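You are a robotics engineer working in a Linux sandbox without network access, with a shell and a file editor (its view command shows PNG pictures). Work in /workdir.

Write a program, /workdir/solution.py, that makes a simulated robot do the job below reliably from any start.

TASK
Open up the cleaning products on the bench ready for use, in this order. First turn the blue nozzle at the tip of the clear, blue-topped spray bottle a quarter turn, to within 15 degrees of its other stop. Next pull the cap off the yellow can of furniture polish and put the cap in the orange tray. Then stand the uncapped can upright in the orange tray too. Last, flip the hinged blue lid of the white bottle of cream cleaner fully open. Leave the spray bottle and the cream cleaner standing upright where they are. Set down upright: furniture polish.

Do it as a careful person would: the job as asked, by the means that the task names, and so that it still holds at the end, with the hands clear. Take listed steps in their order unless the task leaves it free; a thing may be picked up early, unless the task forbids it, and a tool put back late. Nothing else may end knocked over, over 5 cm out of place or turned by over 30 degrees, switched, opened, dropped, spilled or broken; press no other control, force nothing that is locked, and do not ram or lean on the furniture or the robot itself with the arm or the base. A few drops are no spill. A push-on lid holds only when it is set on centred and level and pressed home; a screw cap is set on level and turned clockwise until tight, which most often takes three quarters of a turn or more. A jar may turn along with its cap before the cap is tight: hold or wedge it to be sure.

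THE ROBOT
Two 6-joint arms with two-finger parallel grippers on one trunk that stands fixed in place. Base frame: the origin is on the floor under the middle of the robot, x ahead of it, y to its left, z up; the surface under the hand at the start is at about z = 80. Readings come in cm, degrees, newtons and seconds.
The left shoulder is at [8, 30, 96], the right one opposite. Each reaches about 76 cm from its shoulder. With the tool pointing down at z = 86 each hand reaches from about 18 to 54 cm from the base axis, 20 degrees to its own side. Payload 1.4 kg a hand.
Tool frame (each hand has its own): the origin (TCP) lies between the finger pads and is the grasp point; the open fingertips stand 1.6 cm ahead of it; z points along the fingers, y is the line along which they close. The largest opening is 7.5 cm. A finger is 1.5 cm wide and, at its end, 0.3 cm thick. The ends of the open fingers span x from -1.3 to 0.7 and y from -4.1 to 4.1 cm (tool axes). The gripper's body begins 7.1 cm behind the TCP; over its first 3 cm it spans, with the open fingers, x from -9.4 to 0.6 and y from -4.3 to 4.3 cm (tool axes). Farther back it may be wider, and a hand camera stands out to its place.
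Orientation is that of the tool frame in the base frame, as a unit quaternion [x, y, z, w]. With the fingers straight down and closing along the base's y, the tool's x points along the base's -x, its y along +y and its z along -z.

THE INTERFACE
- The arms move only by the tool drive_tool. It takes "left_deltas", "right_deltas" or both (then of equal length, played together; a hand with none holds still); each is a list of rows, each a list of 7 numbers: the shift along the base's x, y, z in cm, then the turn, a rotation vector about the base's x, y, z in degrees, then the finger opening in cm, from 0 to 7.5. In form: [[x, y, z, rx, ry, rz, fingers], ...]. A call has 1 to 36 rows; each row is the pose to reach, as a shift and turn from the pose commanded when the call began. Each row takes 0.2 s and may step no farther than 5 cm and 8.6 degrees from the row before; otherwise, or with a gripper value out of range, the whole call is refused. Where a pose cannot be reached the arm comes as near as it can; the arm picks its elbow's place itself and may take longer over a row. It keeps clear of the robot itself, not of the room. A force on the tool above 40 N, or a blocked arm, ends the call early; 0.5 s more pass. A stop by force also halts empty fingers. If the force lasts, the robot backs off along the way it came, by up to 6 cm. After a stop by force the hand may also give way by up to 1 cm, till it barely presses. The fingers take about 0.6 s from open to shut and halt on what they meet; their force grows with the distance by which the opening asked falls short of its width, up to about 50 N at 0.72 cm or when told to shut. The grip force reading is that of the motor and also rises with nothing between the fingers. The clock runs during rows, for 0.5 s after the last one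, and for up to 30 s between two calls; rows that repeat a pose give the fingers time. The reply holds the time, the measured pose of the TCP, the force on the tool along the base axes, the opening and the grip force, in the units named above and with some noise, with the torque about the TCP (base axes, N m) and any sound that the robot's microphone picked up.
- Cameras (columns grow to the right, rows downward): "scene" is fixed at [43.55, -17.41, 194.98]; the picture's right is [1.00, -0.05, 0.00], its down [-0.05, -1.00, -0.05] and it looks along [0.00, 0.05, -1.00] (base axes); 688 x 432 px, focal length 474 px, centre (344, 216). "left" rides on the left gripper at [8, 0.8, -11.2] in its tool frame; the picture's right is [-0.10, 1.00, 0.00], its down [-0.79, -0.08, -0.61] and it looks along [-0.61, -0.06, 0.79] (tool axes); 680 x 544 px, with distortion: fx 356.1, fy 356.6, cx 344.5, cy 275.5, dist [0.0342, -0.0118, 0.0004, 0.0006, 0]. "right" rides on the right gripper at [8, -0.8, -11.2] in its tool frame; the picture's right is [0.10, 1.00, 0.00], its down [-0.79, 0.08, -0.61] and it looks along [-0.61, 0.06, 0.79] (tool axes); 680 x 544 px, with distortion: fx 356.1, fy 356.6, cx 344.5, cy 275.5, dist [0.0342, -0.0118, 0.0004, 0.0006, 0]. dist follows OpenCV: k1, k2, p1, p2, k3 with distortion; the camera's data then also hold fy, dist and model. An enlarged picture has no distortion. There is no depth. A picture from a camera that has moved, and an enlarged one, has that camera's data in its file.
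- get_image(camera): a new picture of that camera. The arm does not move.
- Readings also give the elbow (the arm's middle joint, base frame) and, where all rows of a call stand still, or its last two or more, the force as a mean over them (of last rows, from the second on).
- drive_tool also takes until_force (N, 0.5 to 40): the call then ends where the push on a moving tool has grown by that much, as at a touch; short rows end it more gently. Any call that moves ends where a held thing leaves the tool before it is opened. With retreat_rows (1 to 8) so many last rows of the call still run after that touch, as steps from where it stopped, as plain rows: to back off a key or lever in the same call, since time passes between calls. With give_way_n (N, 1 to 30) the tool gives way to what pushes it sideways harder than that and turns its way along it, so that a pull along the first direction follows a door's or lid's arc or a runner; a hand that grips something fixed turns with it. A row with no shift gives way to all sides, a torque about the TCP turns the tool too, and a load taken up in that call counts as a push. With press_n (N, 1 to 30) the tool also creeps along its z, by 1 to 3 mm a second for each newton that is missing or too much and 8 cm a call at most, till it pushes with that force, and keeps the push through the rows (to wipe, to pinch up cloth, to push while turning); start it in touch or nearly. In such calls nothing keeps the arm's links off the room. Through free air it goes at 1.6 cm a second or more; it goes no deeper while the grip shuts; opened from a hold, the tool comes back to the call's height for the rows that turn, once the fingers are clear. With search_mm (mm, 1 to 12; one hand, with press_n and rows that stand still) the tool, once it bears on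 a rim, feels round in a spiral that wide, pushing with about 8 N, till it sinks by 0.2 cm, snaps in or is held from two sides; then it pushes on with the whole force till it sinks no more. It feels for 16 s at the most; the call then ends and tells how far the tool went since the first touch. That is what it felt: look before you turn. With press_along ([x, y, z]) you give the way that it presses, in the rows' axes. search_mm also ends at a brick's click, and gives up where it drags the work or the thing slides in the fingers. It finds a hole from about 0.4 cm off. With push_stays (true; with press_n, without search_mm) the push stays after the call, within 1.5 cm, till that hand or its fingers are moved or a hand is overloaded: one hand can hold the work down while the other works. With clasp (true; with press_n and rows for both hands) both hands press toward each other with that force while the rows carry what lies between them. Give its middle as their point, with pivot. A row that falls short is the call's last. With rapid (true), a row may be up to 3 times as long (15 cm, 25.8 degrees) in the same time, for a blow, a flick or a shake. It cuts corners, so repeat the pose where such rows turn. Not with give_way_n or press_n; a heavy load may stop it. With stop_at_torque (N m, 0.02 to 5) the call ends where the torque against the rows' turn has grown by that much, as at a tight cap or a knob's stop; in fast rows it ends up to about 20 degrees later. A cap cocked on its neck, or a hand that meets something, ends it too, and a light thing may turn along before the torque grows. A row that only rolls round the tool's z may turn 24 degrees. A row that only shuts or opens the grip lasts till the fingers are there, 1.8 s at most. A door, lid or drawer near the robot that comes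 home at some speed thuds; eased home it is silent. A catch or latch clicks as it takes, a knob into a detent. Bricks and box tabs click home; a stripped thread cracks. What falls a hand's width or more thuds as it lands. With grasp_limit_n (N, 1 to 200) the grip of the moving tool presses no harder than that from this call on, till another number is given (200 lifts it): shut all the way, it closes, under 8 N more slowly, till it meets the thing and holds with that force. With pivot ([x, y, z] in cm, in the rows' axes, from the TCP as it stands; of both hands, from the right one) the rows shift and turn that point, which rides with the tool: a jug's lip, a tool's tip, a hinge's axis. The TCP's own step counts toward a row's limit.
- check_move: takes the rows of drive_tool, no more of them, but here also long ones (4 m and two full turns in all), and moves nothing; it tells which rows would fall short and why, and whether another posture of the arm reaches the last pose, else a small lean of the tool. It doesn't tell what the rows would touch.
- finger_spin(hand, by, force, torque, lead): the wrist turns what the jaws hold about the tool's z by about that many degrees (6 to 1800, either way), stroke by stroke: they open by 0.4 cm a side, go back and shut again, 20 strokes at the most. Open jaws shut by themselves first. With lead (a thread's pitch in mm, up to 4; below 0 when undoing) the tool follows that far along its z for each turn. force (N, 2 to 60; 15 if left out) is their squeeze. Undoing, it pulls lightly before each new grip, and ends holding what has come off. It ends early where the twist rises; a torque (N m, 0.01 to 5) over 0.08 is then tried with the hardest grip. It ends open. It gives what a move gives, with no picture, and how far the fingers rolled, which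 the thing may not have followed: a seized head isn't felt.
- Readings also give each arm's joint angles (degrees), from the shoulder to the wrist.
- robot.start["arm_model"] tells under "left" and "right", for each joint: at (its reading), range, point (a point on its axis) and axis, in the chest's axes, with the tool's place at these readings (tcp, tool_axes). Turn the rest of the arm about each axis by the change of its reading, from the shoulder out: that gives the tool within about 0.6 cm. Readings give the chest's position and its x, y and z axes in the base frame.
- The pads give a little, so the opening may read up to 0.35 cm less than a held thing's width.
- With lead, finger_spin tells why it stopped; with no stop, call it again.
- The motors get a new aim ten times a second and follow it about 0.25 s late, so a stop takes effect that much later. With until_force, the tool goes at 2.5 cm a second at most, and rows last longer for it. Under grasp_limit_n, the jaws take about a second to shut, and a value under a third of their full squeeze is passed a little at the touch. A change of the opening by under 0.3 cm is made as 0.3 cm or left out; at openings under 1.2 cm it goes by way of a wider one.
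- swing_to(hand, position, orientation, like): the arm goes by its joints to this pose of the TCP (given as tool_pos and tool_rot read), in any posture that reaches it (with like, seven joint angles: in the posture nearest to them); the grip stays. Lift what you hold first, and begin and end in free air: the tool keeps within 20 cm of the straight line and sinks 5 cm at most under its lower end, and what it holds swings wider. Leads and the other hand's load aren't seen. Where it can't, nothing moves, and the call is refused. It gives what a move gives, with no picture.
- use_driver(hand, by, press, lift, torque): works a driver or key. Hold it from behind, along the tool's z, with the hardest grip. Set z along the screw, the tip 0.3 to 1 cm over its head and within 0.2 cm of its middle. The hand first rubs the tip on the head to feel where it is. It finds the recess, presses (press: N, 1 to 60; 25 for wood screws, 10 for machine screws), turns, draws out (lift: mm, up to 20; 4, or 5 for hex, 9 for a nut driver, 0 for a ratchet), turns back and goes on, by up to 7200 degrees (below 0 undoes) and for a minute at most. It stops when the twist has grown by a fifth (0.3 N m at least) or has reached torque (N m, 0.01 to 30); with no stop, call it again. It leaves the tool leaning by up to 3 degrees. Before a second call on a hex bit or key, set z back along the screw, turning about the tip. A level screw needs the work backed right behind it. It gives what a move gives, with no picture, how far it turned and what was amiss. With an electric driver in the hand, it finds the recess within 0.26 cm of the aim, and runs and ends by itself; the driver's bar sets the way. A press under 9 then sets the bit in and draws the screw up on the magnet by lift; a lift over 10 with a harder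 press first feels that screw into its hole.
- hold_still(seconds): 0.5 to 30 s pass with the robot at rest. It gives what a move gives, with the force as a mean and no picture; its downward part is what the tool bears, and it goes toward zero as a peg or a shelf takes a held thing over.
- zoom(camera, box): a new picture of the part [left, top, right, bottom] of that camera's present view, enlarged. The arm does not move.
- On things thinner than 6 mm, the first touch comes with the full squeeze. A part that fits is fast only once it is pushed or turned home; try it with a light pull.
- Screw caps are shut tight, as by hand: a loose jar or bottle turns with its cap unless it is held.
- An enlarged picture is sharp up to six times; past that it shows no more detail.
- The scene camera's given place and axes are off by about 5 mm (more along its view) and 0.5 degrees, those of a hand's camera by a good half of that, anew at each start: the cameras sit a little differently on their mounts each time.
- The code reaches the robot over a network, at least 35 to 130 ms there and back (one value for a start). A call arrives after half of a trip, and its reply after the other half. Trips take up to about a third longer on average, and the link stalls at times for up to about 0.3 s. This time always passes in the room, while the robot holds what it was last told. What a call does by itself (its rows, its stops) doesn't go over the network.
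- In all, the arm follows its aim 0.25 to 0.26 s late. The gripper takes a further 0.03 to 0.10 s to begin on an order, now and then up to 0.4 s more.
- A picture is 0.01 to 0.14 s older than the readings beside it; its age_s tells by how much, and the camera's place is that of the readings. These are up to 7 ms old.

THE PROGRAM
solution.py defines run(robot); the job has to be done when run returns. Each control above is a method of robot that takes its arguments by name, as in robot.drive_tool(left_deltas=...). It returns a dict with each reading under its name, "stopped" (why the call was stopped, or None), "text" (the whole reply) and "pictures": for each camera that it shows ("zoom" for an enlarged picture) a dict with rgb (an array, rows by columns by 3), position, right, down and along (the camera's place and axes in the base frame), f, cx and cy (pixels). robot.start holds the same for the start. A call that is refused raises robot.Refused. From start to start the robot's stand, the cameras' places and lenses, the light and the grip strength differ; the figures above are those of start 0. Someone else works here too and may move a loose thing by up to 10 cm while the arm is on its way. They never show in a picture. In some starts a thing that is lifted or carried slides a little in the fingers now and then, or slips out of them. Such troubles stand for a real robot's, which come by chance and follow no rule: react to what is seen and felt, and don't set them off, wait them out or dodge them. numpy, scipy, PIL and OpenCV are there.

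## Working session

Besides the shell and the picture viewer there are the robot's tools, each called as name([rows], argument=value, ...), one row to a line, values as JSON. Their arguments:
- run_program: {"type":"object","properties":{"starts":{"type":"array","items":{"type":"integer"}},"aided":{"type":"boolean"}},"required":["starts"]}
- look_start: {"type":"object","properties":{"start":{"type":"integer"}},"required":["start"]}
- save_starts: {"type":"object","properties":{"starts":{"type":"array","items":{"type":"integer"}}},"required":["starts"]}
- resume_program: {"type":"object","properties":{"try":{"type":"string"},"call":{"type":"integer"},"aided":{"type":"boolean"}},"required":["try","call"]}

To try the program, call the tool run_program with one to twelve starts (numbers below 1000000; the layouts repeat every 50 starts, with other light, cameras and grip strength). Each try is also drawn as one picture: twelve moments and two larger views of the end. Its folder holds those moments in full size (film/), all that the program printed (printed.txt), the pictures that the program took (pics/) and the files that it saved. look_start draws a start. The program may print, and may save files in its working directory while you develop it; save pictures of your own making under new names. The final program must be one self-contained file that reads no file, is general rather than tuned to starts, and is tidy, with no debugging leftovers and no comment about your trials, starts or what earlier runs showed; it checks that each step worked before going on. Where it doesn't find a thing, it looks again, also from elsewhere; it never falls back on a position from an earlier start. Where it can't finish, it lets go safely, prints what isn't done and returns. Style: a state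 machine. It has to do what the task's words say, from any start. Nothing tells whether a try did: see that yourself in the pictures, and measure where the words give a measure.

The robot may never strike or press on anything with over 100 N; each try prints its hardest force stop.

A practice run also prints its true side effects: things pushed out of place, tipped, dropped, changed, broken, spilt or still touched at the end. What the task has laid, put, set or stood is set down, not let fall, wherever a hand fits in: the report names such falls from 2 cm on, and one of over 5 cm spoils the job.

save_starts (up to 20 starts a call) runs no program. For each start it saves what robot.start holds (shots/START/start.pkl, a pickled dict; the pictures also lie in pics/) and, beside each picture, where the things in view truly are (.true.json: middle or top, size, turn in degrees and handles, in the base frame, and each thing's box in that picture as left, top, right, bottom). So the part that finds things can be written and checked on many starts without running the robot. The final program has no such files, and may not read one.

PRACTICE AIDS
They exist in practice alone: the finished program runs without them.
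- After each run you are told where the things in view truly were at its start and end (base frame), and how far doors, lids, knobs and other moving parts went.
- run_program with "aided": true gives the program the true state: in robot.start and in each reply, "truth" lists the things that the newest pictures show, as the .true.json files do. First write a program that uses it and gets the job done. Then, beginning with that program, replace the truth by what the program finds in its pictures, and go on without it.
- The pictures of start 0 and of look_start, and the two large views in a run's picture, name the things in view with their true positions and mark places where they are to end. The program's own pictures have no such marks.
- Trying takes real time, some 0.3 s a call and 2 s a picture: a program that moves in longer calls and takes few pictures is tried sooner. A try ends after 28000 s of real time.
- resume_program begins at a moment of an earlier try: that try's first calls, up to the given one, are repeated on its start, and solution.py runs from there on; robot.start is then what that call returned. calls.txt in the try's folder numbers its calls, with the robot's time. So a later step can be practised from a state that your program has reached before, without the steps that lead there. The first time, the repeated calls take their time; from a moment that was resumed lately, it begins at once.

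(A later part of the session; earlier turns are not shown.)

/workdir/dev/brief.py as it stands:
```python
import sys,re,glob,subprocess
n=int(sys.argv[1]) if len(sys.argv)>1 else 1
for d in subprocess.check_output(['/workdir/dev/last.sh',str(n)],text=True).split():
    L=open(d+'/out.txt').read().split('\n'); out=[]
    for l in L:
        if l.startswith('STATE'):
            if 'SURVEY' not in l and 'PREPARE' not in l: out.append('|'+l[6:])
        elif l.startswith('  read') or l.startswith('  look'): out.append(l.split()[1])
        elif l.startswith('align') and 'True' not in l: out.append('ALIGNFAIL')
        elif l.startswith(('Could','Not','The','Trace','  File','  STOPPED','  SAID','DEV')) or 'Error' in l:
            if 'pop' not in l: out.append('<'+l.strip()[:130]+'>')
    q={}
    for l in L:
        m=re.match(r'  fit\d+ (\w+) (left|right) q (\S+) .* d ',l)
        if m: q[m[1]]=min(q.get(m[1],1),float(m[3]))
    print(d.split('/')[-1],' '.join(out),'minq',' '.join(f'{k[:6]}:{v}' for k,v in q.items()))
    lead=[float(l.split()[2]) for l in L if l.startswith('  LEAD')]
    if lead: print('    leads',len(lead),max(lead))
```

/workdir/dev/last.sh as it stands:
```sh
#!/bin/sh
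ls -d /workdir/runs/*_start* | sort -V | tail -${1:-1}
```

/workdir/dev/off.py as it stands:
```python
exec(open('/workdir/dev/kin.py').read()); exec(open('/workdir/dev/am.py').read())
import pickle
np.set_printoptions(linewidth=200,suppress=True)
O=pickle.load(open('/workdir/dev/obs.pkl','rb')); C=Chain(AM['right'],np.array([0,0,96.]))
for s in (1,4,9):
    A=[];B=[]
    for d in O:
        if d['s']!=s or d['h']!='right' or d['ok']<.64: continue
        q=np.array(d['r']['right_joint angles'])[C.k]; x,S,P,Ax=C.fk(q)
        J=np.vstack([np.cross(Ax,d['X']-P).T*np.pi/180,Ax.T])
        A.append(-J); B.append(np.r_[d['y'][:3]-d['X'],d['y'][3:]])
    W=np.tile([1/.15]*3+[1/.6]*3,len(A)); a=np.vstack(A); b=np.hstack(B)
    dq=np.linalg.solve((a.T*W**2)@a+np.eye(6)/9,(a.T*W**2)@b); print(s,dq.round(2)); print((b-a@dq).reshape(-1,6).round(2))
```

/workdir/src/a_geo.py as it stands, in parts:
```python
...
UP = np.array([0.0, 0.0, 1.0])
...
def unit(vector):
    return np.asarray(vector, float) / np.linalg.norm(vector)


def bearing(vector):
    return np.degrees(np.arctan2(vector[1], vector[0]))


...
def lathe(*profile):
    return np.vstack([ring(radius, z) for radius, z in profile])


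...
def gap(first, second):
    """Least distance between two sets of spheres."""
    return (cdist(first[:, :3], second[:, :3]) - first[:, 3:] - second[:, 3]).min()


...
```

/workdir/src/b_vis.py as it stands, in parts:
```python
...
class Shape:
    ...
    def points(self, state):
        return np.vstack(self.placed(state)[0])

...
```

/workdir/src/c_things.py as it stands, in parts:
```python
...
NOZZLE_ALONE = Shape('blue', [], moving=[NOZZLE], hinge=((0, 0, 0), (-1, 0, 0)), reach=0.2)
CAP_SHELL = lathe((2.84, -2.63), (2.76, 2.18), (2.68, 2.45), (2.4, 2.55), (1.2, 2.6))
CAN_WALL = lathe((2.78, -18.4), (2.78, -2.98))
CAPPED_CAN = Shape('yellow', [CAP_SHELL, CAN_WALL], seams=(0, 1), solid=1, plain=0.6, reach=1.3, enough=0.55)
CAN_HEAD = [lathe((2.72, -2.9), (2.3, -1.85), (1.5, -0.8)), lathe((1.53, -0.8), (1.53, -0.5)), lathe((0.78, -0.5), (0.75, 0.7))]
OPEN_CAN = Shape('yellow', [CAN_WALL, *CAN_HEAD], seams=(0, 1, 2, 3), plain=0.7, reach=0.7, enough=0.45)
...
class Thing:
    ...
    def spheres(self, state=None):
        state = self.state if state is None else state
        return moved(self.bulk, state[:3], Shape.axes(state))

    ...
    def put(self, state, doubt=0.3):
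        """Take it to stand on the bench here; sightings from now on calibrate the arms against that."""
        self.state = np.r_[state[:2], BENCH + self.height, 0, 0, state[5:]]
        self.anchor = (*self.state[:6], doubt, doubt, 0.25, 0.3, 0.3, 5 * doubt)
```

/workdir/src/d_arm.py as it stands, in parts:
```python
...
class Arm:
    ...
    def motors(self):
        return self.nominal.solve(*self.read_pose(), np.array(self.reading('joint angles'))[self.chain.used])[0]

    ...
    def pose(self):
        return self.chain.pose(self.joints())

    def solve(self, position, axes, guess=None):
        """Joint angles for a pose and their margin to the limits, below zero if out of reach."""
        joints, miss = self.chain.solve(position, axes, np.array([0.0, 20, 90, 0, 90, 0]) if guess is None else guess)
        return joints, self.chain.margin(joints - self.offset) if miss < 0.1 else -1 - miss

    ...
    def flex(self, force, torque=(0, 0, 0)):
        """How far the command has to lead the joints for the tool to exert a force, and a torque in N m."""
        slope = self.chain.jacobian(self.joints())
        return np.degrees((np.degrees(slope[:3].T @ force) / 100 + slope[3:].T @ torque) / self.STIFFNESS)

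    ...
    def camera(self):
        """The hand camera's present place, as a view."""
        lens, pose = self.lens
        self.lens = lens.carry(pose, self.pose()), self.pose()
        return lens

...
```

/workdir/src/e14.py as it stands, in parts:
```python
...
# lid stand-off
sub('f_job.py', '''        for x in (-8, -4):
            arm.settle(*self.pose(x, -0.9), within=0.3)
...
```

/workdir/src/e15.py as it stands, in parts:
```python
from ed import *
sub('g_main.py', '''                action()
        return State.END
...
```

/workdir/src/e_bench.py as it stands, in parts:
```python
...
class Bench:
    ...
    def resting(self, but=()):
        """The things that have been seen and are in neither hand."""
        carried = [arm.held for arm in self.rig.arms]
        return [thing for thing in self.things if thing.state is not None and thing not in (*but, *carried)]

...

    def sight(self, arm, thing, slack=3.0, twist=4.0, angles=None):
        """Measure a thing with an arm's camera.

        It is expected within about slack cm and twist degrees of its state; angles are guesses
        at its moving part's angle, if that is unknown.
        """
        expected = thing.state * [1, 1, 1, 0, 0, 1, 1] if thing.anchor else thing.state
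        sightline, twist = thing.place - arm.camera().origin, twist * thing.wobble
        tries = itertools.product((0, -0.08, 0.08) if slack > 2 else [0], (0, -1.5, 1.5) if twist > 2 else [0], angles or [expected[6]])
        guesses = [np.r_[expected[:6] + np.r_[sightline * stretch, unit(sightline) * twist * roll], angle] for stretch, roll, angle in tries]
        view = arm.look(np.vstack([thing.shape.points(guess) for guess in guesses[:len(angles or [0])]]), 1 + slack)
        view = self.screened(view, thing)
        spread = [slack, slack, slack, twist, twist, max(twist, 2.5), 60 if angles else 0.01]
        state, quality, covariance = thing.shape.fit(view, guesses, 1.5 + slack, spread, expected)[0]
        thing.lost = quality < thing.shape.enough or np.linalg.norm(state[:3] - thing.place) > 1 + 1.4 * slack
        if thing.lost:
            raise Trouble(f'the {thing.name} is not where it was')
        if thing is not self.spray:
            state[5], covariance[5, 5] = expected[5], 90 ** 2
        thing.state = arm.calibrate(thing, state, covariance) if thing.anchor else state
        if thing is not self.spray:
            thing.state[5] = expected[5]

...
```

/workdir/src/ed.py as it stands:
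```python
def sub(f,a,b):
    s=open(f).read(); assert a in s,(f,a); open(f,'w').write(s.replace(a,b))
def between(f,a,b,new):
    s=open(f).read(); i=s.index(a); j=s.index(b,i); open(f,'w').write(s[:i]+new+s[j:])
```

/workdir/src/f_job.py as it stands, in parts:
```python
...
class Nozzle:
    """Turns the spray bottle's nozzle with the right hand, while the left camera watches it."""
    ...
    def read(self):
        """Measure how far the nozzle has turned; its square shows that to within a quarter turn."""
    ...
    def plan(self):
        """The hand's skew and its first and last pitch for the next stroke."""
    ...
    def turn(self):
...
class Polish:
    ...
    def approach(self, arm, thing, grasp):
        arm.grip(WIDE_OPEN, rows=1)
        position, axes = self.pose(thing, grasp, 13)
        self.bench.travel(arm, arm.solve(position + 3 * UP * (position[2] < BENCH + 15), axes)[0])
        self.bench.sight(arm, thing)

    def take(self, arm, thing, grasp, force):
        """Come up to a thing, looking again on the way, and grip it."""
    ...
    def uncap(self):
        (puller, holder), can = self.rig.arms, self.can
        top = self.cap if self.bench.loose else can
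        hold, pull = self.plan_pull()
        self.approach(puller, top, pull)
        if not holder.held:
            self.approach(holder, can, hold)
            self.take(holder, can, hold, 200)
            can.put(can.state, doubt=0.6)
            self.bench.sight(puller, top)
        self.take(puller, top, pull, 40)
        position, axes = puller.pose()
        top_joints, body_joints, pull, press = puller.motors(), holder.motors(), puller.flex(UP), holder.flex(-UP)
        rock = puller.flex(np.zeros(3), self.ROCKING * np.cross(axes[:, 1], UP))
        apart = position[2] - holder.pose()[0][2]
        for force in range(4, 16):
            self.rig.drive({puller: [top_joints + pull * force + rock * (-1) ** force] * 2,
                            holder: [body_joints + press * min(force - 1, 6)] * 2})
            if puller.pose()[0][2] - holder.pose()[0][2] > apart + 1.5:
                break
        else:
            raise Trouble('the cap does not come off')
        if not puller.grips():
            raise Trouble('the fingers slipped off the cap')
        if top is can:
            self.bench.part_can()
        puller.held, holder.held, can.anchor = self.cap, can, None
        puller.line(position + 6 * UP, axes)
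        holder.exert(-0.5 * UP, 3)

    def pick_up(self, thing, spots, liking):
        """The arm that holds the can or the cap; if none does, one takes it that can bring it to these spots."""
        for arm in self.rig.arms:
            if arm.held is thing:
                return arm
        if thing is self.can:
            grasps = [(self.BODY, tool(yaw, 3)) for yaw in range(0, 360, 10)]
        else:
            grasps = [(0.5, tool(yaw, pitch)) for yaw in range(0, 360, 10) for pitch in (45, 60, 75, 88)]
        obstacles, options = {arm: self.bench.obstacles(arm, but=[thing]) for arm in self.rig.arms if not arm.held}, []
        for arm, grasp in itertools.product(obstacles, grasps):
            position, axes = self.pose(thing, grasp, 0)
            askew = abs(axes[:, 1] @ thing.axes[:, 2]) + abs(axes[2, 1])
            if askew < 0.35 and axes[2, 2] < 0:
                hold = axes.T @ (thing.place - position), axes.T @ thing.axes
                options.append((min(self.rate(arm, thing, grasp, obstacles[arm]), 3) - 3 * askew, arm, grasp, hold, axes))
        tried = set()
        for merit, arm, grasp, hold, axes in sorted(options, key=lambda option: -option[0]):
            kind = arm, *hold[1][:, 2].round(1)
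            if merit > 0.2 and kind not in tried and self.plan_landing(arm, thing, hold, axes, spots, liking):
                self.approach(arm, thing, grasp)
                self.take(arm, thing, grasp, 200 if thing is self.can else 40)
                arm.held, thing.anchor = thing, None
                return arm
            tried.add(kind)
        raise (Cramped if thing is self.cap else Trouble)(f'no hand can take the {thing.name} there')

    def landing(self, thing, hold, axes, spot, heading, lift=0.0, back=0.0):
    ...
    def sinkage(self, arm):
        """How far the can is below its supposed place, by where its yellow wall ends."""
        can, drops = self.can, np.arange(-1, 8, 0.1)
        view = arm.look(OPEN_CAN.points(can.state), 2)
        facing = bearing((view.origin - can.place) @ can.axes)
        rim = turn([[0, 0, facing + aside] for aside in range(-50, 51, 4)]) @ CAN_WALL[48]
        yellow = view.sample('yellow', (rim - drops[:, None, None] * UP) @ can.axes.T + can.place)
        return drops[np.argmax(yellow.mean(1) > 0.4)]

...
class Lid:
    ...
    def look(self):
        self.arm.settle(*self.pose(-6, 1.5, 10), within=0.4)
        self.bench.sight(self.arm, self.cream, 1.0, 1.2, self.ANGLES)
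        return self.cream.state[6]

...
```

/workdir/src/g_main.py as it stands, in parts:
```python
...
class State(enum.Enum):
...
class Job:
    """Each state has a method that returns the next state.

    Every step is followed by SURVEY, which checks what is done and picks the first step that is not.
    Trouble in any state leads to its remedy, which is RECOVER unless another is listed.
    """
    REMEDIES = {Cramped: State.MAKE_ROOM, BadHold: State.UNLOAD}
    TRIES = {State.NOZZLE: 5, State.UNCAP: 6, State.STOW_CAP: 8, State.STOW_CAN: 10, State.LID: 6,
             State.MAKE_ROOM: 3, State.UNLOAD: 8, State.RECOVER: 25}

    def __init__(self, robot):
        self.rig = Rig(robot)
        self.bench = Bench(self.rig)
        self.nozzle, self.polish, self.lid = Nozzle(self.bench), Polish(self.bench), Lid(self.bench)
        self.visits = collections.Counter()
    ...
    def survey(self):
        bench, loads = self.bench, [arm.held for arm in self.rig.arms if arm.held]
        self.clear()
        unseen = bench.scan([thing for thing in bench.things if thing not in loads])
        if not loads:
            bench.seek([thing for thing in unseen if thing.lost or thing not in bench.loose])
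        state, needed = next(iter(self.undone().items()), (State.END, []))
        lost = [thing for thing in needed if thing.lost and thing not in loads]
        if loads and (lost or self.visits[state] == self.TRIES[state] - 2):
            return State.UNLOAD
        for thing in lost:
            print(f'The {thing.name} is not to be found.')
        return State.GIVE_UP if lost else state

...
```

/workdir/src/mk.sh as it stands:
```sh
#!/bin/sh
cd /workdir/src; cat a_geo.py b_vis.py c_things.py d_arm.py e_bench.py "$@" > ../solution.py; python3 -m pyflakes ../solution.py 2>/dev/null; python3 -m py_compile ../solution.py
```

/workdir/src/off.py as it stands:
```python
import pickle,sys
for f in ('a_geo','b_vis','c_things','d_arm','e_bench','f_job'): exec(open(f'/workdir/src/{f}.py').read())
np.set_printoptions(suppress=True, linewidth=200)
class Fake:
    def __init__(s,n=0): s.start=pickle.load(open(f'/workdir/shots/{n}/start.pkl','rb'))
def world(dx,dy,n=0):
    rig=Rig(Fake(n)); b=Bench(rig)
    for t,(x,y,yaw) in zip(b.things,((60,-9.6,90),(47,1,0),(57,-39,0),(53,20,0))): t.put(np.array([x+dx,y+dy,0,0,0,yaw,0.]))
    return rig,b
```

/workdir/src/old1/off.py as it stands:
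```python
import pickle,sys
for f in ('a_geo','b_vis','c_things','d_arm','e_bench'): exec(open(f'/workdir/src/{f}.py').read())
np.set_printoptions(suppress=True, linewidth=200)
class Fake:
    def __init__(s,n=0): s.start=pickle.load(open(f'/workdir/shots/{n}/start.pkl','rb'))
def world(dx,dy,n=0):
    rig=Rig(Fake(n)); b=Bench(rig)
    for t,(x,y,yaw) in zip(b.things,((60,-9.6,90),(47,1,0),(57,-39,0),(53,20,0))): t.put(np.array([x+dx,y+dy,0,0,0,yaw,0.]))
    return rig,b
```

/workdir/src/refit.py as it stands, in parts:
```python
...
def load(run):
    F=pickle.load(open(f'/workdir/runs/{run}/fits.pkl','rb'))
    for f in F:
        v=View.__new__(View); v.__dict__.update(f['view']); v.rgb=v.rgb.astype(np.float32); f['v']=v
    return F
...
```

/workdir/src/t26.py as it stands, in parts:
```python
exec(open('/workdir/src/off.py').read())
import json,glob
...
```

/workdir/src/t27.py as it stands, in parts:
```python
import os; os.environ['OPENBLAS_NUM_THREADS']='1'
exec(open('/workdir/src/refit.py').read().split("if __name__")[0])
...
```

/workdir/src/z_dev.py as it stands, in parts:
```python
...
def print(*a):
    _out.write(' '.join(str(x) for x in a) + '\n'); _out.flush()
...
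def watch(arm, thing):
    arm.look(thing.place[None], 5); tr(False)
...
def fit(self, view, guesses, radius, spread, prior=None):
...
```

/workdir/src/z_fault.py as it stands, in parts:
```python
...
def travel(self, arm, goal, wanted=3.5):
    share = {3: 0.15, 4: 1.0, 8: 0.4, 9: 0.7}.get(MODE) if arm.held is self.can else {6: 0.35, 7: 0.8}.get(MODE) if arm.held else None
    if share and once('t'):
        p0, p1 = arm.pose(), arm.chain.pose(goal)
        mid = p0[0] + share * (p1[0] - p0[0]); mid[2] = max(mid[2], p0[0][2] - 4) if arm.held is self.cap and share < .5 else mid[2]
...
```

```bash
cd /workdir/src; cat > t28.py <<'E'
import os; os.environ['OPENBLAS_NUM_THREADS']='1'
exec(open('/workdir/src/off.py').read())
for (sx,sy) in ((60,-15),(65,-15),(55,-10),(65,-10),(60,-10),(55,-5),(65,-5)):
    rig,b=world(0,0)
    for t,(x,y,yaw) in zip(b.things,((0,5.4,90),(-13,16,0),(-3,-24,0),(-7,35,0))): t.put(np.array([x+sx,y+sy,0,0,0,yaw,0.]))
    J={a:a.solve(*b.PARKED[a.side])[0] for a in rig.arms}
    for a in rig.arms: a.joints=(lambda a=a:J[a]); a.command=J[a]
    b.confirm=lambda:None
    def drive(cmds,**o):
        for a,path in cmds.items():
            rooms=[[gap(a.spheres(j),t.spheres()) for t in b.things]+[(a.spheres(j)[:,2]-a.spheres(j)[:,3]).min()-80] for j in path]
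            print((sx,sy),a.side,len(path),np.min(rooms,0).round(1),'end',np.round(rooms[-1],1)); J[a]=path[-1]
    rig.drive=drive
    for a in rig.arms: a.lead=lambda p:p
    n=Nozzle(b); n.watch(); skew,first,last=n.plan()
    b.travel(n.arm,n.arm.solve(*n.pose((first+last)/2,skew,11,1))[0])
E
python3 t28.py
```

```text
(60, -15) left 32 [13.5 10.9 42.1 20.3 24.1] end [13.5 10.9 42.1 21.9 25.2]
(60, -15) right 26 [ 8.3 11.3 15.1 30.2 23.6] end [ 8.3 11.3 20.8 30.2 27.2]
(65, -15) left 29 [17.6  8.2 44.6 20.8 24.1] end [17.6  8.2 44.6 20.8 25.2]
(65, -15) right 27 [ 8.3 10.8 16.7 29.6 23.6] end [ 8.3 10.8 20.5 29.6 26.7]
(55, -10) left 25 [14.3  8.5 42.  21.9 24.1] end [14.3  8.5 42.  21.9 25.2]
(55, -10) right 24 [ 8.1 11.8 12.3 30.6 23.7] end [ 8.3 11.8 21.1 30.6 27.7]
(65, -10) left 32 [14.3  7.4 41.  21.2 24.1] end [14.3  7.4 41.  21.2 25.2]
(65, -10) right 26 [ 8.3 10.4 15.5 29.1 23.7] end [ 8.3 10.4 20.3 29.1 26.4]
(60, -10) left 31 [13.5 10.9 42.1 21.9 24.1] end [13.5 10.9 42.1 21.9 25.2]
(60, -10) right 25 [ 8.3 11.1 14.1 30.1 23.7] end [ 8.3 11.1 20.7 30.1 27.1]
(55, -5) left 28 [14.3  8.5 42.  21.9 24. ] end [14.3  8.5 42.  21.9 25.2]
(55, -5) right 24 [ 7.5 11.5 10.4 30.3 23.7] end [ 8.3 11.5 20.9 30.3 27.4]
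(65, -5) left 32 [17.6  8.2 44.6 20.8 24.1] end [17.6  8.2 44.6 20.8 25.2]
(65, -5) right 27 [ 7.8  9.  12.5 26.8 23.6] end [ 8.2  9.  19.5 26.8 25.1]
```

```bash
cd /workdir/src; cat > e17.py <<'E'
from ed import *
sub('e_bench.py','''    def sight(self, arm, thing, slack=3.0, twist=4.0, angles=None):
        """Measure a thing with an arm's camera.

        It is expected within about slack cm and twist degrees of its state; angles are guesses
        at its moving part's angle, if that is unknown.
        """
''','''    def sight(self, arm, thing, slack=3.0, twist=4.0, angles=None):
        """Measure a thing with an arm's camera.

        It is expected within about slack cm and twist degrees of its state, or farther off while the
        arm is not yet calibrated; angles are guesses at its moving part's angle, if that is unknown.
        """
        slack += 1.5 * (not arm.sightings)
''')
sub('f_job.py','''        """How far the can is below its supposed place, by where its yellow wall ends."""
        can, drops = self.can, np.arange(-1, 8, 0.1)
        view = arm.look(OPEN_CAN.points(can.state), 2)
        facing = bearing((view.origin - can.place) @ can.axes)
        rim = turn([[0, 0, facing + aside] for aside in range(-50, 51, 4)]) @ CAN_WALL[48]
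''','''        """How far the can is below its supposed place, by where its yellow ends."""
        can, drops = self.can, np.arange(-1, 8, 0.1)
        view = arm.look(can.shape.points(can.state), 2)
        facing = bearing((view.origin - can.place) @ can.axes)
        rim = turn([[0, 0, facing + aside] for aside in range(-50, 51, 4)]) @ (WALL_RIM if self.bench.loose else CAP_RIM)
''')
sub('c_things.py','''CAP_SHELL = lathe((2.84, -2.63), (2.76, 2.18), (2.68, 2.45), (2.4, 2.55), (1.2, 2.6))
CAN_WALL = lathe((2.78, -18.4), (2.78, -2.98))
''','''CAP_RIM, WALL_RIM = np.array([[2.76, 0, 2.18], [2.78, 0, -2.98]])
CAP_SHELL = lathe((2.84, -2.63), CAP_RIM[::2], (2.68, 2.45), (2.4, 2.55), (1.2, 2.6))
CAN_WALL = lathe((2.78, -18.4), WALL_RIM[::2])
''')
sub('f_job.py','''        if not holder.held:
            self.approach(holder, can, hold)
            self.take(holder, can, hold, 200)
            can.put(can.state, doubt=0.6)
            self.bench.sight(puller, top)
        self.take(puller, top, pull, 40)
        position, axes = puller.pose()
        top_joints, body_joints, pull, press = puller.motors(), holder.motors(), puller.flex(UP), holder.flex(-UP)
''','''        self.approach(holder, can, hold)
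        self.take(holder, can, hold, 200)
        can.put(can.state, doubt=0.6)
        self.bench.sight(puller, top)
        self.take(puller, top, pull, 40)
        position, axes = puller.pose()
        top_joints, body_joints, lift, press = puller.motors(), holder.motors(), puller.flex(UP), holder.flex(-UP)
''')
sub('f_job.py','top_joints + pull * force','top_joints + lift * force')
sub('f_job.py','''        raise (Cramped if thing is self.cap else Trouble)(f'no hand can take the {thing.name} there')
''','''        hindered = self.can not in self.bench.resting() or np.linalg.norm((self.can.place - thing.place)[:2]) < 16
        raise (Cramped if thing is self.cap and hindered else Trouble)(f'no hand can take the {thing.name} there')
''')
sub('g_main.py','''        if loads and (lost or self.visits[state] == self.TRIES[state] - 2):
''','''        if loads and (lost or state not in self.CARRYING or self.visits[state] == self.TRIES[state] - 2):
''')
sub('g_main.py','''    REMEDIES = {''','''    CARRYING = State.STOW_CAP, State.STOW_CAN
    REMEDIES = {''')
E
python3 e17.py && ./mk.sh f_job.py g_main.py z_dev.py z_fault.py
cat > t29.py <<'E'
import os; os.environ['OPENBLAS_NUM_THREADS']='1'
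exec(open('/workdir/src/refit.py').read().split("if __name__")[0])
rng=np.random.default_rng(0); name=sys.argv[1]; sh=globals()[name]
tot={}
for run in sys.argv[2:]:
    F=load(run); seen=set()
    for k,f in enumerate(F):
        if f['name']!=name or f['prior'] is None or f['spread'][0]<2 or f['v'].camera in seen: continue
        seen.add(f['v'].camera); v=f['v']; row=[]
        ref=f['out']
        for t in range(4):
            d=np.r_[unit(rng.normal(size=3))*5.5,0,0,0,0]+np.r_[(ref[0]-f['prior'])[:3],0,0,0,0]
            for slack in (4.5,):
                o=sh.fit(v,[g+d for g in f['guesses']],1.5+slack,[slack]*3+list(f['spread'][3:]),f['prior']+d)[0]
                e=np.linalg.norm((o[0]-ref[0])[:3]); tot.setdefault((v.camera,slack),[]).append(e<0.6)
                if e>0.6: row.append(f'{slack}:{e:.1f}/q{o[1]:.2f}/along{d[:3]@v.axes[2]:.1f}')
        print(run,k,v.camera,'q %.2f'%(f['out'][1]),*row)
print({k:(sum(v),len(v)) for k,v in tot.items()})
E
python3 t29.py SPRAY $(cd ../runs; ls -d 044*)
```

```text
044_start1101 6 left q 0.96
044_start1101 8 right q 0.86 4.5:4.0/q0.42/along5.3
044_start1207 6 left q 0.95
044_start1207 8 right q 0.95 4.5:9.5/q0.28/along4.5
044_start1313 5 left q 0.97
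044_start1313 7 right q 0.81
044_start1419 5 left q 0.94
044_start1419 9 right q 0.96
044_start1525 6 left q 0.93 4.5:0.8/q0.87/along4.7 4.5:0.7/q0.88/along1.3
044_start1525 10 right q 0.95 4.5:7.9/q0.17/along0.9
044_start1631 5 left q 0.97
044_start1631 7 right q 0.82 4.5:8.0/q0.16/along3.0
044_start1737 6 left q 0.93 4.5:1.0/q0.85/along5.5
044_start1737 8 right q 0.95
044_start1843 5 left q 0.94 4.5:1.0/q0.84/along6.1
044_start1843 9 right q 0.93 4.5:5.5/q0.09/along3.6 4.5:6.9/q0.30/along-3.1
044_start1949 5 left q 0.93 4.5:0.9/q0.87/along5.9
044_start1949 9 right q 0.95
044_start2054 6 left q 0.93
044_start2054 8 right q 0.94
044_start2160 6 left q 0.94
044_start2160 10 right q 0.96
044_start2266 8 left q 0.97
044_start2266 10 right q 0.86
{('left', 4.5): (np.int64(43), 48), ('right', 4.5): (np.int64(42), 48)}
```

```bash
cd /workdir/src; cat > e18.py <<'E'
from ed import *
sub('e_bench.py','''        tries = itertools.product((0, -0.08, 0.08) if slack > 2 else [0], (0, -1.5, 1.5) if twist > 2 else [0], angles or [expected[6]])
''','''        stretches = (0, -0.08, 0.08, -0.16, 0.16)[:1 + 2 * int(slack / 2)]
        tries = itertools.product(stretches, (0, -1.5, 1.5) if twist > 2 else [0], angles or [expected[6]])
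''')
E
python3 e18.py && ./mk.sh f_job.py g_main.py z_dev.py z_fault.py; cd ..; rm -f runs/0[0-3]*/fits.pkl; du -sh runs
```

```text
12G	runs
```

run_program(starts=[13009,5003,4029,531,12001,1000], aided=true)

```text
start 13009: the program ran to its end; ended at 179 s after 181 calls; force stops 0; side effects: none; picture: runs/046_start13009/film.png
truly, at the start (base frame, cm): blue nozzle middle [55.0, 0.4, 106.4], turned to 0.0 degrees (shut 0.0, open 90.0); furniture polish can middle [42.0, 11.0, 89.7], turned -90.0 degrees; tray top [48.0, 30.0, 80.4], turned 0.0 degrees; cream cleaner flip lid middle [52.0, -29.0, 101.0], turned to -0.0 degrees (shut 0.0, open 150.0); plastic tray middle [48.0, 30.0, 82.6], turned 0.0 degrees; checked cloth middle [53.4, 31.0, 80.7], its own corners [[59.6, 37.7, 80.9], [59.2, 38.0, 81.0], [59.4, 36.2, 81.3], [58.9, 36.1, 81.3]], 26% lying open; cream cleaner middle [52.0, -29.0, 90.3], turned -90.0 degrees; lid middle [42.0, 11.0, 99.0], turned -90.0 degrees; blue-topped spray bottle middle [55.0, -5.0, 90.7], turned -90.0 degrees; spray head middle [55.0, -4.8, 94.1], turned -90.0 degrees; measuring jug middle [82.5, 25.0, 87.2], turned 110.0 degrees
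truly, at the end (base frame, cm): blue nozzle middle [55.0, 0.4, 106.4], turned to 0.0 degrees (shut 0.0, open 90.0); furniture polish can middle [41.3, 26.5, 90.1], turned -73.0 degrees; tray top [48.0, 30.0, 80.4], turned 0.0 degrees; cream cleaner flip lid middle [52.0, -29.0, 101.0], turned to -0.0 degrees (shut 0.0, open 150.0); cream cleaner middle [52.0, -29.0, 90.3], turned -90.0 degrees; lid middle [43.5, 32.4, 83.0], turned -62.0 degrees; plastic tray middle [48.0, 30.0, 82.6], turned 0.0 degrees; checked cloth middle [53.4, 31.0, 80.7], its own corners [[59.6, 37.7, 80.9], [59.2, 38.0, 81.0], [59.4, 36.2, 81.3], [58.9, 36.1, 81.3]], 26% lying open
truly, parts that move: blue nozzle turns from 0 (shut) to 90 (open) degrees: 0 at the start, 0 to 0 on the way, 0 at the end; cream cleaner flip lid turns from 0 (shut) to 150 (open) degrees: -0 at the start, -0 to -0 on the way, -0 at the end; blue trigger turns from 0 (shut) to 30 (open) degrees: -0 at the start, -0 to -0 on the way, -0 at the end

start 5003: the program ran to its end; ended at 206 s after 208 calls; force stops 0; side effects: none; picture: runs/046_start5003/film.png
truly, at the start (base frame, cm): blue nozzle middle [65.0, -4.6, 106.4], turned to 0.0 degrees (shut 0.0, open 90.0); furniture polish can middle [52.0, 6.0, 89.7], turned -90.0 degrees; tray top [58.0, 25.0, 80.4], turned 0.0 degrees; cream cleaner flip lid middle [62.0, -34.0, 101.0], turned to -0.0 degrees (shut 0.0, open 150.0); plastic tray middle [58.0, 25.0, 82.6], turned 0.0 degrees; cream cleaner middle [62.0, -34.0, 90.3], turned -90.0 degrees; checked cloth middle [63.4, 26.0, 80.7], its own corners [[69.6, 32.7, 80.9], [69.2, 33.0, 81.0], [69.4, 31.2, 81.3], [68.9, 31.1, 81.3]], 26% lying open; lid middle [52.0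, 6.0, 99.0], turned -90.0 degrees; blue-topped spray bottle middle [65.0, -10.0, 90.7], turned -90.0 degrees; spray head middle [65.0, -9.8, 94.1], turned -90.0 degrees; top drawer middle [69.0, 42.0, 68.6], slid to 0.0 (shut 0.0, open 47.5); blue trigger middle [65.0, -4.5, 102.8], turned to -0.0 degrees (shut 0.0, open 30.0)
truly, at the end (base frame, cm): blue nozzle middle [65.0, -4.6, 106.4], turned to 0.0 degrees (shut 0.0, open 90.0); furniture polish can middle [51.4, 21.4, 90.1], turned -75.0 degrees; tray top [58.0, 25.0, 80.4], turned 0.0 degrees; cream cleaner flip lid middle [62.0, -34.0, 101.0], turned to -0.0 degrees (shut 0.0, open 150.0); cream cleaner middle [62.0, -34.0, 90.3], turned -90.0 degrees; lid middle [52.2, 27.9, 83.0], turned -59.0 degrees
truly, parts that move: blue nozzle turns from 0 (shut) to 90 (open) degrees: 0 at the start, 0 to 0 on the way, 0 at the end; cream cleaner flip lid turns from 0 (shut) to 150 (open) degrees: -0 at the start, -0 to -0 on the way, -0 at the end; top drawer slides from 0 (shut) to 475 (open) mm: 0 at the start, 0 to 0 on the way, 0 at the end; blue trigger turns from 0 (shut) to 30 (open) degrees: -0 at the start, -0 to -0 on the way, -0 at the end; second drawer slides from 0 (shut) to 475 (open) mm: 0 at the start, 0 to 0 on the way, 0 at the end

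start 4029: the program ran to its end; ended at 130 s after 125 calls; force stops 0; side effects: polish was dropped, not set down; furniture polish can was let fall 6 cm into its place; picture: runs/046_start4029/film.png
truly, at the start (base frame, cm): blue nozzle middle [60.0, -4.6, 106.4], turned to 0.0 degrees (shut 0.0, open 90.0); furniture polish can middle [47.0, 6.0, 89.7], turned -90.0 degrees; tray top [53.0, 25.0, 80.4], turned 0.0 degrees; cream cleaner flip lid middle [57.0, -34.0, 101.0], turned to -0.0 degrees (shut 0.0, open 150.0); plastic tray middle [53.0, 25.0, 82.6], turned 0.0 degrees; cream cleaner middle [57.0, -34.0, 90.3], turned -90.0 degrees; checked cloth middle [58.4, 26.0, 80.7], its own corners [[64.6, 32.7, 80.9], [64.2, 33.0, 81.0], [64.4, 31.2, 81.3], [63.9, 31.1, 81.3]], 26% lying open; lid middle [47.0, 6.0, 99.0], turned -90.0 degrees; blue-topped spray bottle middle [60.0, -10.0, 90.7], turned -90.0 degrees; spray head middle [60.0, -9.8, 94.1], turned -90.0 degrees; blue trigger middle [60.0, -4.5, 102.8], turned to -0.0 degrees (shut 0.0, open 30.0); second drawer middle [64.0, 42.0, 56.4], slid to 0.0 (shut 0.0, open 47.5); sponge middle [84.0, -26.0, 81.6]
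truly, at the end (base frame, cm): blue nozzle middle [60.0, -4.6, 106.4], turned to 0.0 degrees (shut 0.0, open 90.0); furniture polish can middle [47.6, 20.0, 90.1], turned -90.0 degrees; tray top [53.0, 25.0, 80.4], turned 0.0 degrees; cream cleaner flip lid middle [57.0, -34.0, 101.0], turned to -0.0 degrees (shut 0.0, open 150.0); cream cleaner middle [57.0, -34.0, 90.3], turned -90.0 degrees; lid middle [47.6, 27.3, 83.0], turned -57.0 degrees; plastic tray middle [53.0, 25.0, 82.6], turned 0.0 degrees; spray head middle [60.0, -9.8, 94.1], turned -90.0 degrees
truly, parts that move: blue nozzle turns from 0 (shut) to 90 (open) degrees: 0 at the start, 0 to 0 on the way, 0 at the end; cream cleaner flip lid turns from 0 (shut) to 150 (open) degrees: -0 at the start, -0 to -0 on the way, -0 at the end; blue trigger turns from 0 (shut) to 30 (open) degrees: -0 at the start, -0 to -0 on the way, -0 at the end; second drawer slides from 0 (shut) to 475 (open) mm: 0 at the start, 0 to 0 on the way, 0 at the end

start 531: the program ran to its end; ended at 473 s after 453 calls; force stops 0; side effects: none; picture: runs/046_start531/film.png
truly, at the start (base frame, cm): blue nozzle middle [65.0, 0.4, 106.4], turned to 0.0 degrees (shut 0.0, open 90.0); furniture polish can middle [52.0, 11.0, 89.7], turned -90.0 degrees; tray top [58.0, 30.0, 80.4], turned 0.0 degrees; cream cleaner flip lid middle [62.0, -29.0, 101.0], turned to -0.0 degrees (shut 0.0, open 150.0); plastic tray middle [58.0, 30.0, 82.6], turned 0.0 degrees; cream cleaner middle [62.0, -29.0, 90.3], turned -90.0 degrees; lid middle [52.0, 11.0, 99.0], turned -90.0 degrees; checked cloth middle [63.4, 31.0, 80.7], its own corners [[69.6, 37.7, 80.9], [69.2, 38.0, 81.0], [69.4, 36.2,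 81.3], [68.9, 36.1, 81.3]], 26% lying open; blue-topped spray bottle middle [65.0, -5.0, 90.7], turned -90.0 degrees; top drawer middle [69.0, 47.0, 68.6], slid to 0.0 (shut 0.0, open 47.5); spray head middle [65.0, -4.8, 94.1], turned -90.0 degrees; blue trigger middle [65.0, 0.5, 102.8], turned to -0.0 degrees (shut 0.0, open 30.0)
truly, at the end (base frame, cm): blue nozzle middle [65.2, 1.0, 106.4], turned to 90.0 degrees (shut 0.0, open 90.0); furniture polish can middle [51.3, 25.9, 90.1], turned -78.0 degrees; tray top [58.0, 30.0, 80.4], turned 0.0 degrees; cream cleaner flip lid middle [60.0, -28.9, 101.4], turned to 11.9 degrees (shut 0.0, open 150.0); cream cleaner middle [59.9, -28.9, 90.3], turned -89.0 degrees; lid middle [53.4, 32.8, 83.0], turned -90.0 degrees; plastic tray middle [58.0, 30.0, 82.6], turned 0.0 degrees
truly, parts that move: blue nozzle turns from 0 (shut) to 90 (open) degrees: 0 at the start, 0 to 90 on the way, 90 at the end; cream cleaner flip lid turns from 0 (shut) to 150 (open) degrees: -0 at the start, -0 to 11.9 on the way, 11.9 at the end; top drawer slides from 0 (shut) to 475 (open) mm: 0 at the start, 0 to 0 on the way, 0 at the end; blue trigger turns from 0 (shut) to 30 (open) degrees: -0 at the start, -0 to -0 on the way, -0 at the end; second drawer slides from 0 (shut) to 475 (open) mm: 0 at the start, 0 to 0 on the way, 0 at the end; third drawer slides from 0 (shut) to 475 (open) mm: 0 at the start, 0 to 0 on the way, 0 at the end; kitchen cleaner trigger turns from 0 (shut) to 20 (open) degrees: -0 at the start, -0 to -0 on the way, -0 at the end

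start 12001: the program ran to its end; ended at 149 s after 158 calls; force stops 0; side effects: none; picture: runs/046_start12001/film.png
truly, at the start (base frame, cm): blue nozzle middle [65.0, -9.6, 106.4], turned to 0.0 degrees (shut 0.0, open 90.0); furniture polish can middle [52.0, 1.0, 89.7], turned -90.0 degrees; tray top [58.0, 20.0, 80.4], turned 0.0 degrees; cream cleaner flip lid middle [62.0, -39.0, 101.0], turned to -0.0 degrees (shut 0.0, open 150.0); plastic tray middle [58.0, 20.0, 82.6], turned 0.0 degrees; cream cleaner middle [62.0, -39.0, 90.3], turned -90.0 degrees; checked cloth middle [63.4, 21.0, 80.7], its own corners [[69.6, 27.7, 80.9], [69.2, 28.0, 81.0], [69.4, 26.2, 81.3], [68.9, 26.1, 81.3]], 26% lying open; blue-topped spray bottle middle [65.0, -15.0, 90.7], turned -90.0 degrees; lid middle [52.0, 1.0, 99.0], turned -90.0 degrees; spray head middle [65.0, -14.8, 94.1], turned -90.0 degrees; blue trigger middle [65.0, -9.5, 102.8], turned to -0.0 degrees (shut 0.0, open 30.0); top drawer middle [69.0, 37.0, 68.6], slid to 0.0 (shut 0.0, open 47.5); second drawer middle [69.0, 37.0, 56.4], slid to 0.0 (shut 0.0, open 47.5)
truly, at the end (base frame, cm): blue nozzle middle [65.0, -9.6, 106.4], turned to 0.0 degrees (shut 0.0, open 90.0); furniture polish can middle [51.7, 15.5, 90.1], turned -89.0 degrees; tray top [58.0, 20.0, 80.4], turned 0.0 degrees; cream cleaner flip lid middle [62.0, -39.0, 101.0], turned to -0.0 degrees (shut 0.0, open 150.0); cream cleaner middle [62.0, -39.0, 90.3], turned -90.0 degrees; lid middle [52.5, 21.7, 83.0], turned -75.0 degrees; spray head middle [65.0, -14.8, 94.1], turned -90.0 degrees
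truly, parts that move: blue nozzle turns from 0 (shut) to 90 (open) degrees: 0 at the start, 0 to 0 on the way, 0 at the end; cream cleaner flip lid turns from 0 (shut) to 150 (open) degrees: -0 at the start, -0 to -0 on the way, -0 at the end; blue trigger turns from 0 (shut) to 30 (open) degrees: -0 at the start, -0 to -0 on the way, -0 at the end; top drawer slides from 0 (shut) to 475 (open) mm: 0 at the start, 0 to 0 on the way, 0 at the end; second drawer slides from 0 (shut) to 475 (open) mm: 0 at the start, 0 to 0 on the way, 0 at the end

start 1000: the program ran to its end; ended at 173 s after 177 calls; force stops 0; side effects: none; picture: runs/046_start1000/film.png
truly, at the start (base frame, cm): blue nozzle middle [60.0, -9.6, 106.4], turned to 0.0 degrees (shut 0.0, open 90.0); furniture polish can middle [47.0, 1.0, 89.7], turned -90.0 degrees; tray top [53.0, 20.0, 80.4], turned 0.0 degrees; cream cleaner flip lid middle [57.0, -39.0, 101.0], turned to -0.0 degrees (shut 0.0, open 150.0); plastic tray middle [53.0, 20.0, 82.6], turned 0.0 degrees; cream cleaner middle [57.0, -39.0, 90.3], turned -90.0 degrees; checked cloth middle [58.4, 21.0, 80.7], its own corners [[64.6, 27.7, 80.9], [64.2, 28.0, 81.0], [64.4, 26.2, 81.3], [63.9, 26.1, 81.3]], 26% lying open; blue-topped spray bottle middle [60.0, -15.0, 90.7], turned -90.0 degrees; spray head middle [60.0, -14.8, 94.1], turned -90.0 degrees; lid middle [47.0, 1.0, 99.0], turned -90.0 degrees; blue trigger middle [60.0, -9.5, 102.8], turned to -0.0 degrees (shut 0.0, open 30.0); top drawer middle [64.0, 37.0, 68.6], slid to 0.0 (shut 0.0, open 47.5); second drawer middle [64.0, 37.0, 56.4], slid to 0.0 (shut 0.0, open 47.5); sponge middle [84.0, -31.0, 81.6]
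truly, at the end (base frame, cm): blue nozzle middle [60.0, -9.6, 106.4], turned to 0.0 degrees (shut 0.0, open 90.0); furniture polish can middle [47.3, 14.8, 90.1], turned -91.0 degrees; tray top [53.0, 20.0, 80.4], turned 0.0 degrees; cream cleaner flip lid middle [57.0, -39.0, 101.0], turned to -0.0 degrees (shut 0.0, open 150.0); cream cleaner middle [57.0, -39.0, 90.3], turned -90.0 degrees; spray head middle [60.0, -14.8, 94.1], turned -90.0 degrees; lid middle [47.0, 22.1, 83.0], turned -60.0 degrees; blue trigger middle [60.0, -9.5, 102.8], turned to -0.0 degrees (shut 0.0, open 30.0); blue-topped spray bottle middle [60.0, -15.0, 90.7], turned -90.0 degrees
truly, parts that move: blue nozzle turns from 0 (shut) to 90 (open) degrees: 0 at the start, 0 to 0 on the way, 0 at the end; cream cleaner flip lid turns from 0 (shut) to 150 (open) degrees: -0 at the start, -0 to -0 on the way, -0 at the end; blue trigger turns from 0 (shut) to 30 (open) degrees: -0 at the start, -0 to -0 on the way, -0 at the end; top drawer slides from 0 (shut) to 475 (open) mm: 0 at the start, 0 to 0 on the way, 0 at the end; second drawer slides from 0 (shut) to 475 (open) mm: 0 at the start, 0 to 0 on the way, 0 at the end
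```

```bash
cd /workdir; python3 dev/brief.py 6 | cut -c1-900; d=runs/046_start531; awk '/STATE LID/{p=1} p' $d/out.txt | grep -v "scene q\|  cal" | cut -c1-200 | head -120
```

```text
046_start531 <DEV mode 0 /workdir/runs/046_start531> |NOZZLE 0.3(0.0) 31.8(31.7) 54.0(53.7) <Could not turn the spray bottle's nozzle: the right hand does not get to its place.> |RECOVER |NOZZLE 53.6(53.5) 80.0(77.7) 81.7(79.8) 90.0(90.0) |UNCAP |STOW_CAP |STOW_CAN |LID 3.2 <Could not flip the cream cleaner's lid open: the lid stands at 3 degrees.> |RECOVER |LID 2.9 <Could not flip the cream cleaner's lid open: the lid stands at 3 degrees.> |RECOVER |LID 12.4 <Could not flip the cream cleaner's lid open: the lid stands at 12 degrees.> |RECOVER |LID <Could not flip the cream cleaner's lid open: the cream cleaner is not where it was.> |RECOVER |LID <Could not flip the cream cleaner's lid open: the cream cleaner is not where it was.> |RECOVER |LID <Could not flip the cream cleaner's lid open: the cream cleaner is not where it was.> |RECOVER |GIVE_UP |RECOVER |UNLOAD |RECOVER |UNLOAD <Not do
    leads 1 2.99
046_start1000 <DEV mode 1 /workdir/runs/046_start1000> |UNCAP |STOW_CAP |STOW_CAN <DEV slid 5.5> <Could not stand the can upright in the tray: the can has slid down in the fingers.> |UNLOAD |STOW_CAN minq CAPPED:0.72 CAP:0.78 OPEN_C:0.64
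046_start4029 <DEV mode 4 /workdir/runs/046_start4029> |UNCAP |STOW_CAP |STOW_CAN <DEV dropped> <Could not stand the can upright in the tray: DEV left the tool.> |RECOVER minq CAPPED:0.72 CAP:0.9 OPEN_C:0.6
046_start5003 <DEV mode 5 /workdir/runs/046_start5003> |UNCAP |STOW_CAP <DEV dropped> <Could not put the cap in the tray: DEV left the tool.> |RECOVER |UNLOAD |UNCAP |STOW_CAP |STOW_CAN minq CAPPED:0.75 CAP:0.86 OPEN_C:0.59
    leads 1 3.11
046_start12001 <DEV mode 12 /workdir/runs/046_start12001> <Could not pull the cap off the can: the can has slid down in the fingers.> |UNLOAD |UNCAP |STOW_CAP |STOW_CAN minq CAPPED:0.72 CAP:0.9 OPEN_C:0.51
046_start13009 <DEV mode 13 /workdir/runs/046_start13009> <Could not pull the cap off the can: the can has slid down in the fingers.> |UNLOAD |UNCAP |STOW_CAP |STOW_CAN minq CAPPED:0.66 CAP:0.85 OPEN_C:0.56
STATE LID
   T
  fit76 FLIP_TOP right q 0.88 [ 62.21 -29.9  100.85   0.02   0.25  -1.86  -0.  ] d [-0.53  0.03 -0.15  0.02  0.25 -0.02  0.  ]
  settle 1 [-0.1   0.19 -0.03]
  fit77 FLIP_TOP right q 0.92 [ 62.46 -30.16 100.93   0.06   0.16  -1.83   0.  ] d [-0.07 -0.23  0.04  0.06  0.16  0.01  0.  ]
  settle 2 [ 0.09 -0.24  0.03]
  fit78 FLIP_TOP right q 0.88 [ 62.43 -29.78 100.92   0.2    0.16  -1.82   0.  ] d [-0.09  0.35 -0.01  0.2   0.16  0.03  0.  ]
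  settle 2 [0.06 0.07 0.02]
  settle 1 [-0.22  0.05  0.04]
  fit79 FLIP_TOP right q 0.79 [ 62.03 -30.   100.91  -0.24  -0.15  -1.95   3.23] d [-0.42 -0.19 -0.09 -0.24 -0.15 -0.11  3.23]
  look 3.2
   T flip=[61.2, -29.0, 101.0]/-0.0 cream=[61.2, -29.0, 90.3]/0
Could not flip the cream cleaner's lid open: the lid stands at 3 degrees.
STATE RECOVER
   T
STATE SURVEY
   T
STATE LID
   T
  fit85 FLIP_TOP right q 0.92 [ 61.9  -29.87 100.91  -0.06   0.24  -3.46   0.39] d [-0.13  0.11 -0.09 -0.06  0.24  0.06 -2.85]
  settle 1 [-0.01 -0.08  0.08]
  fit86 FLIP_TOP right q 0.91 [ 61.86 -30.09 100.93   0.01   0.2   -3.58   0.39] d [-0.08 -0.19  0.01  0.01  0.2  -0.06 -0.  ]
  settle 1 [-0.01  0.16  0.14]
  fit87 FLIP_TOP right q 0.84 [ 61.85 -30.07 100.88   0.09   0.1   -3.5    0.39] d [-0.04  0.01 -0.05  0.09  0.1   0.02 -0.  ]
  settle 2 [ 0.06 -0.03  0.01]
  settle 1 [-0.03  0.17  0.02]
  fit88 FLIP_TOP right q 0.81 [ 60.58 -29.99 100.96  -0.11  -0.41  -3.27   2.91] d [-1.28  0.07 -0.04 -0.11 -0.41  0.25  2.52]
  look 2.9
   T flip=[59.7, -28.9, 101.1]/-0.0 cream=[59.9, -28.9, 90.3]/1
Could not flip the cream cleaner's lid open: the lid stands at 3 degrees.
STATE RECOVER
   T
STATE SURVEY
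   T
STATE LID
   T flip=[60.0, -28.9, 101.0]/-0.0 cream=[60.0, -28.9, 90.3]/0
  fit94 FLIP_TOP right q 0.90 [ 60.75 -29.86 100.93   0.04   0.27  -2.61   0.33] d [-0.01  0.07 -0.07  0.04  0.27  0.01 -2.58]
  settle 1 [0.14 0.03 0.03]
  fit95 FLIP_TOP right q 0.91 [ 60.69 -30.05 100.97   0.02   0.2   -2.64   0.33] d [-0.06 -0.17  0.03  0.02  0.2  -0.02 -0.  ]
  settle 2 [-0.01  0.01  0.02]
  fit96 FLIP_TOP right q 0.85 [ 60.66 -30.   100.92   0.13   0.14  -2.61   0.33] d [-0.04  0.04 -0.04  0.13  0.14  0.01 -0.  ]
  settle 1 [-0.04  0.01 -0.01]
  settle 1 [ 0.07 -0.04 -0.11]
  fit97 FLIP_TOP right q 0.78 [ 60.74 -29.97 100.98  -0.19  -0.05  -1.98  12.41] d [ 0.07  0.03 -0.02 -0.19 -0.05  0.63 12.08]
  look 12.4
   T flip=[60.0, -28.9, 101.4]/11.9 cream=[59.9, -28.9, 90.3]/0
Could not flip the cream cleaner's lid open: the lid stands at 12 degrees.
STATE RECOVER
   T
STATE SURVEY
   T
STATE LID
   T
  fit103 FLIP_TOP right q 0.83 [ 60.57 -29.9  101.04   1.28  -2.83  -0.83   9.6 ] d [-0.05 -0.08  0.04  1.28 -2.83  0.43 -2.81]
  settle 1 [ 0.   -0.13  0.09]
  fit104 FLIP_TOP right q 0.56 [ 60.01 -30.35 101.17  -0.14   0.46  -1.15   9.6 ] d [-0.6  -0.48  0.15 -0.14  0.46  0.12  0.  ]
Could not flip the cream cleaner's lid open: the cream cleaner is not where it was.
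STATE RECOVER
   T
STATE SURVEY
   T
STATE LID
   T
  fit110 FLIP_TOP right q 0.83 [ 60.63 -29.88 101.03   1.43  -2.32   1.3    9.73] d [ 0.28 -0.42  0.03  1.43 -2.32 -0.21  0.13]
  settle 1 [-0.01  0.13  0.19]
  fit111 FLIP_TOP right q 0.57 [ 60.08 -30.3  101.12  -0.14   0.33   1.5    9.73] d [-0.53 -0.49  0.12 -0.14  0.33 -0.02  0.  ]
Could not flip the cream cleaner's lid open: the cream cleaner is not where it was.
STATE RECOVER
   T
STATE SURVEY
   T
STATE LID
   T
  fit117 FLIP_TOP right q 0.84 [ 60.65 -29.83 100.99   1.36  -2.21   1.27   9.75] d [ 0.27 -0.34 -0.01  1.36 -2.21 -0.19  0.03]
  settle 1 [-0.19  0.17  0.06]
  fit118 FLIP_TOP right q 0.55 [ 60.06 -30.24 101.13  -0.09   0.48   1.16   9.75] d [-0.57 -0.45  0.16 -0.09  0.48 -0.3   0.  ]
Could not flip the cream cleaner's lid open: the cream cleaner is not where it was.
STATE RECOVER
   T
STATE SURVEY
   T
STATE GIVE_UP
   T
STATE RECOVER
   T
STATE UNLOAD
   T
STATE RECOVER
   T
STATE UNLOAD
   T
Not done: flip the cream cleaner's lid open.
```

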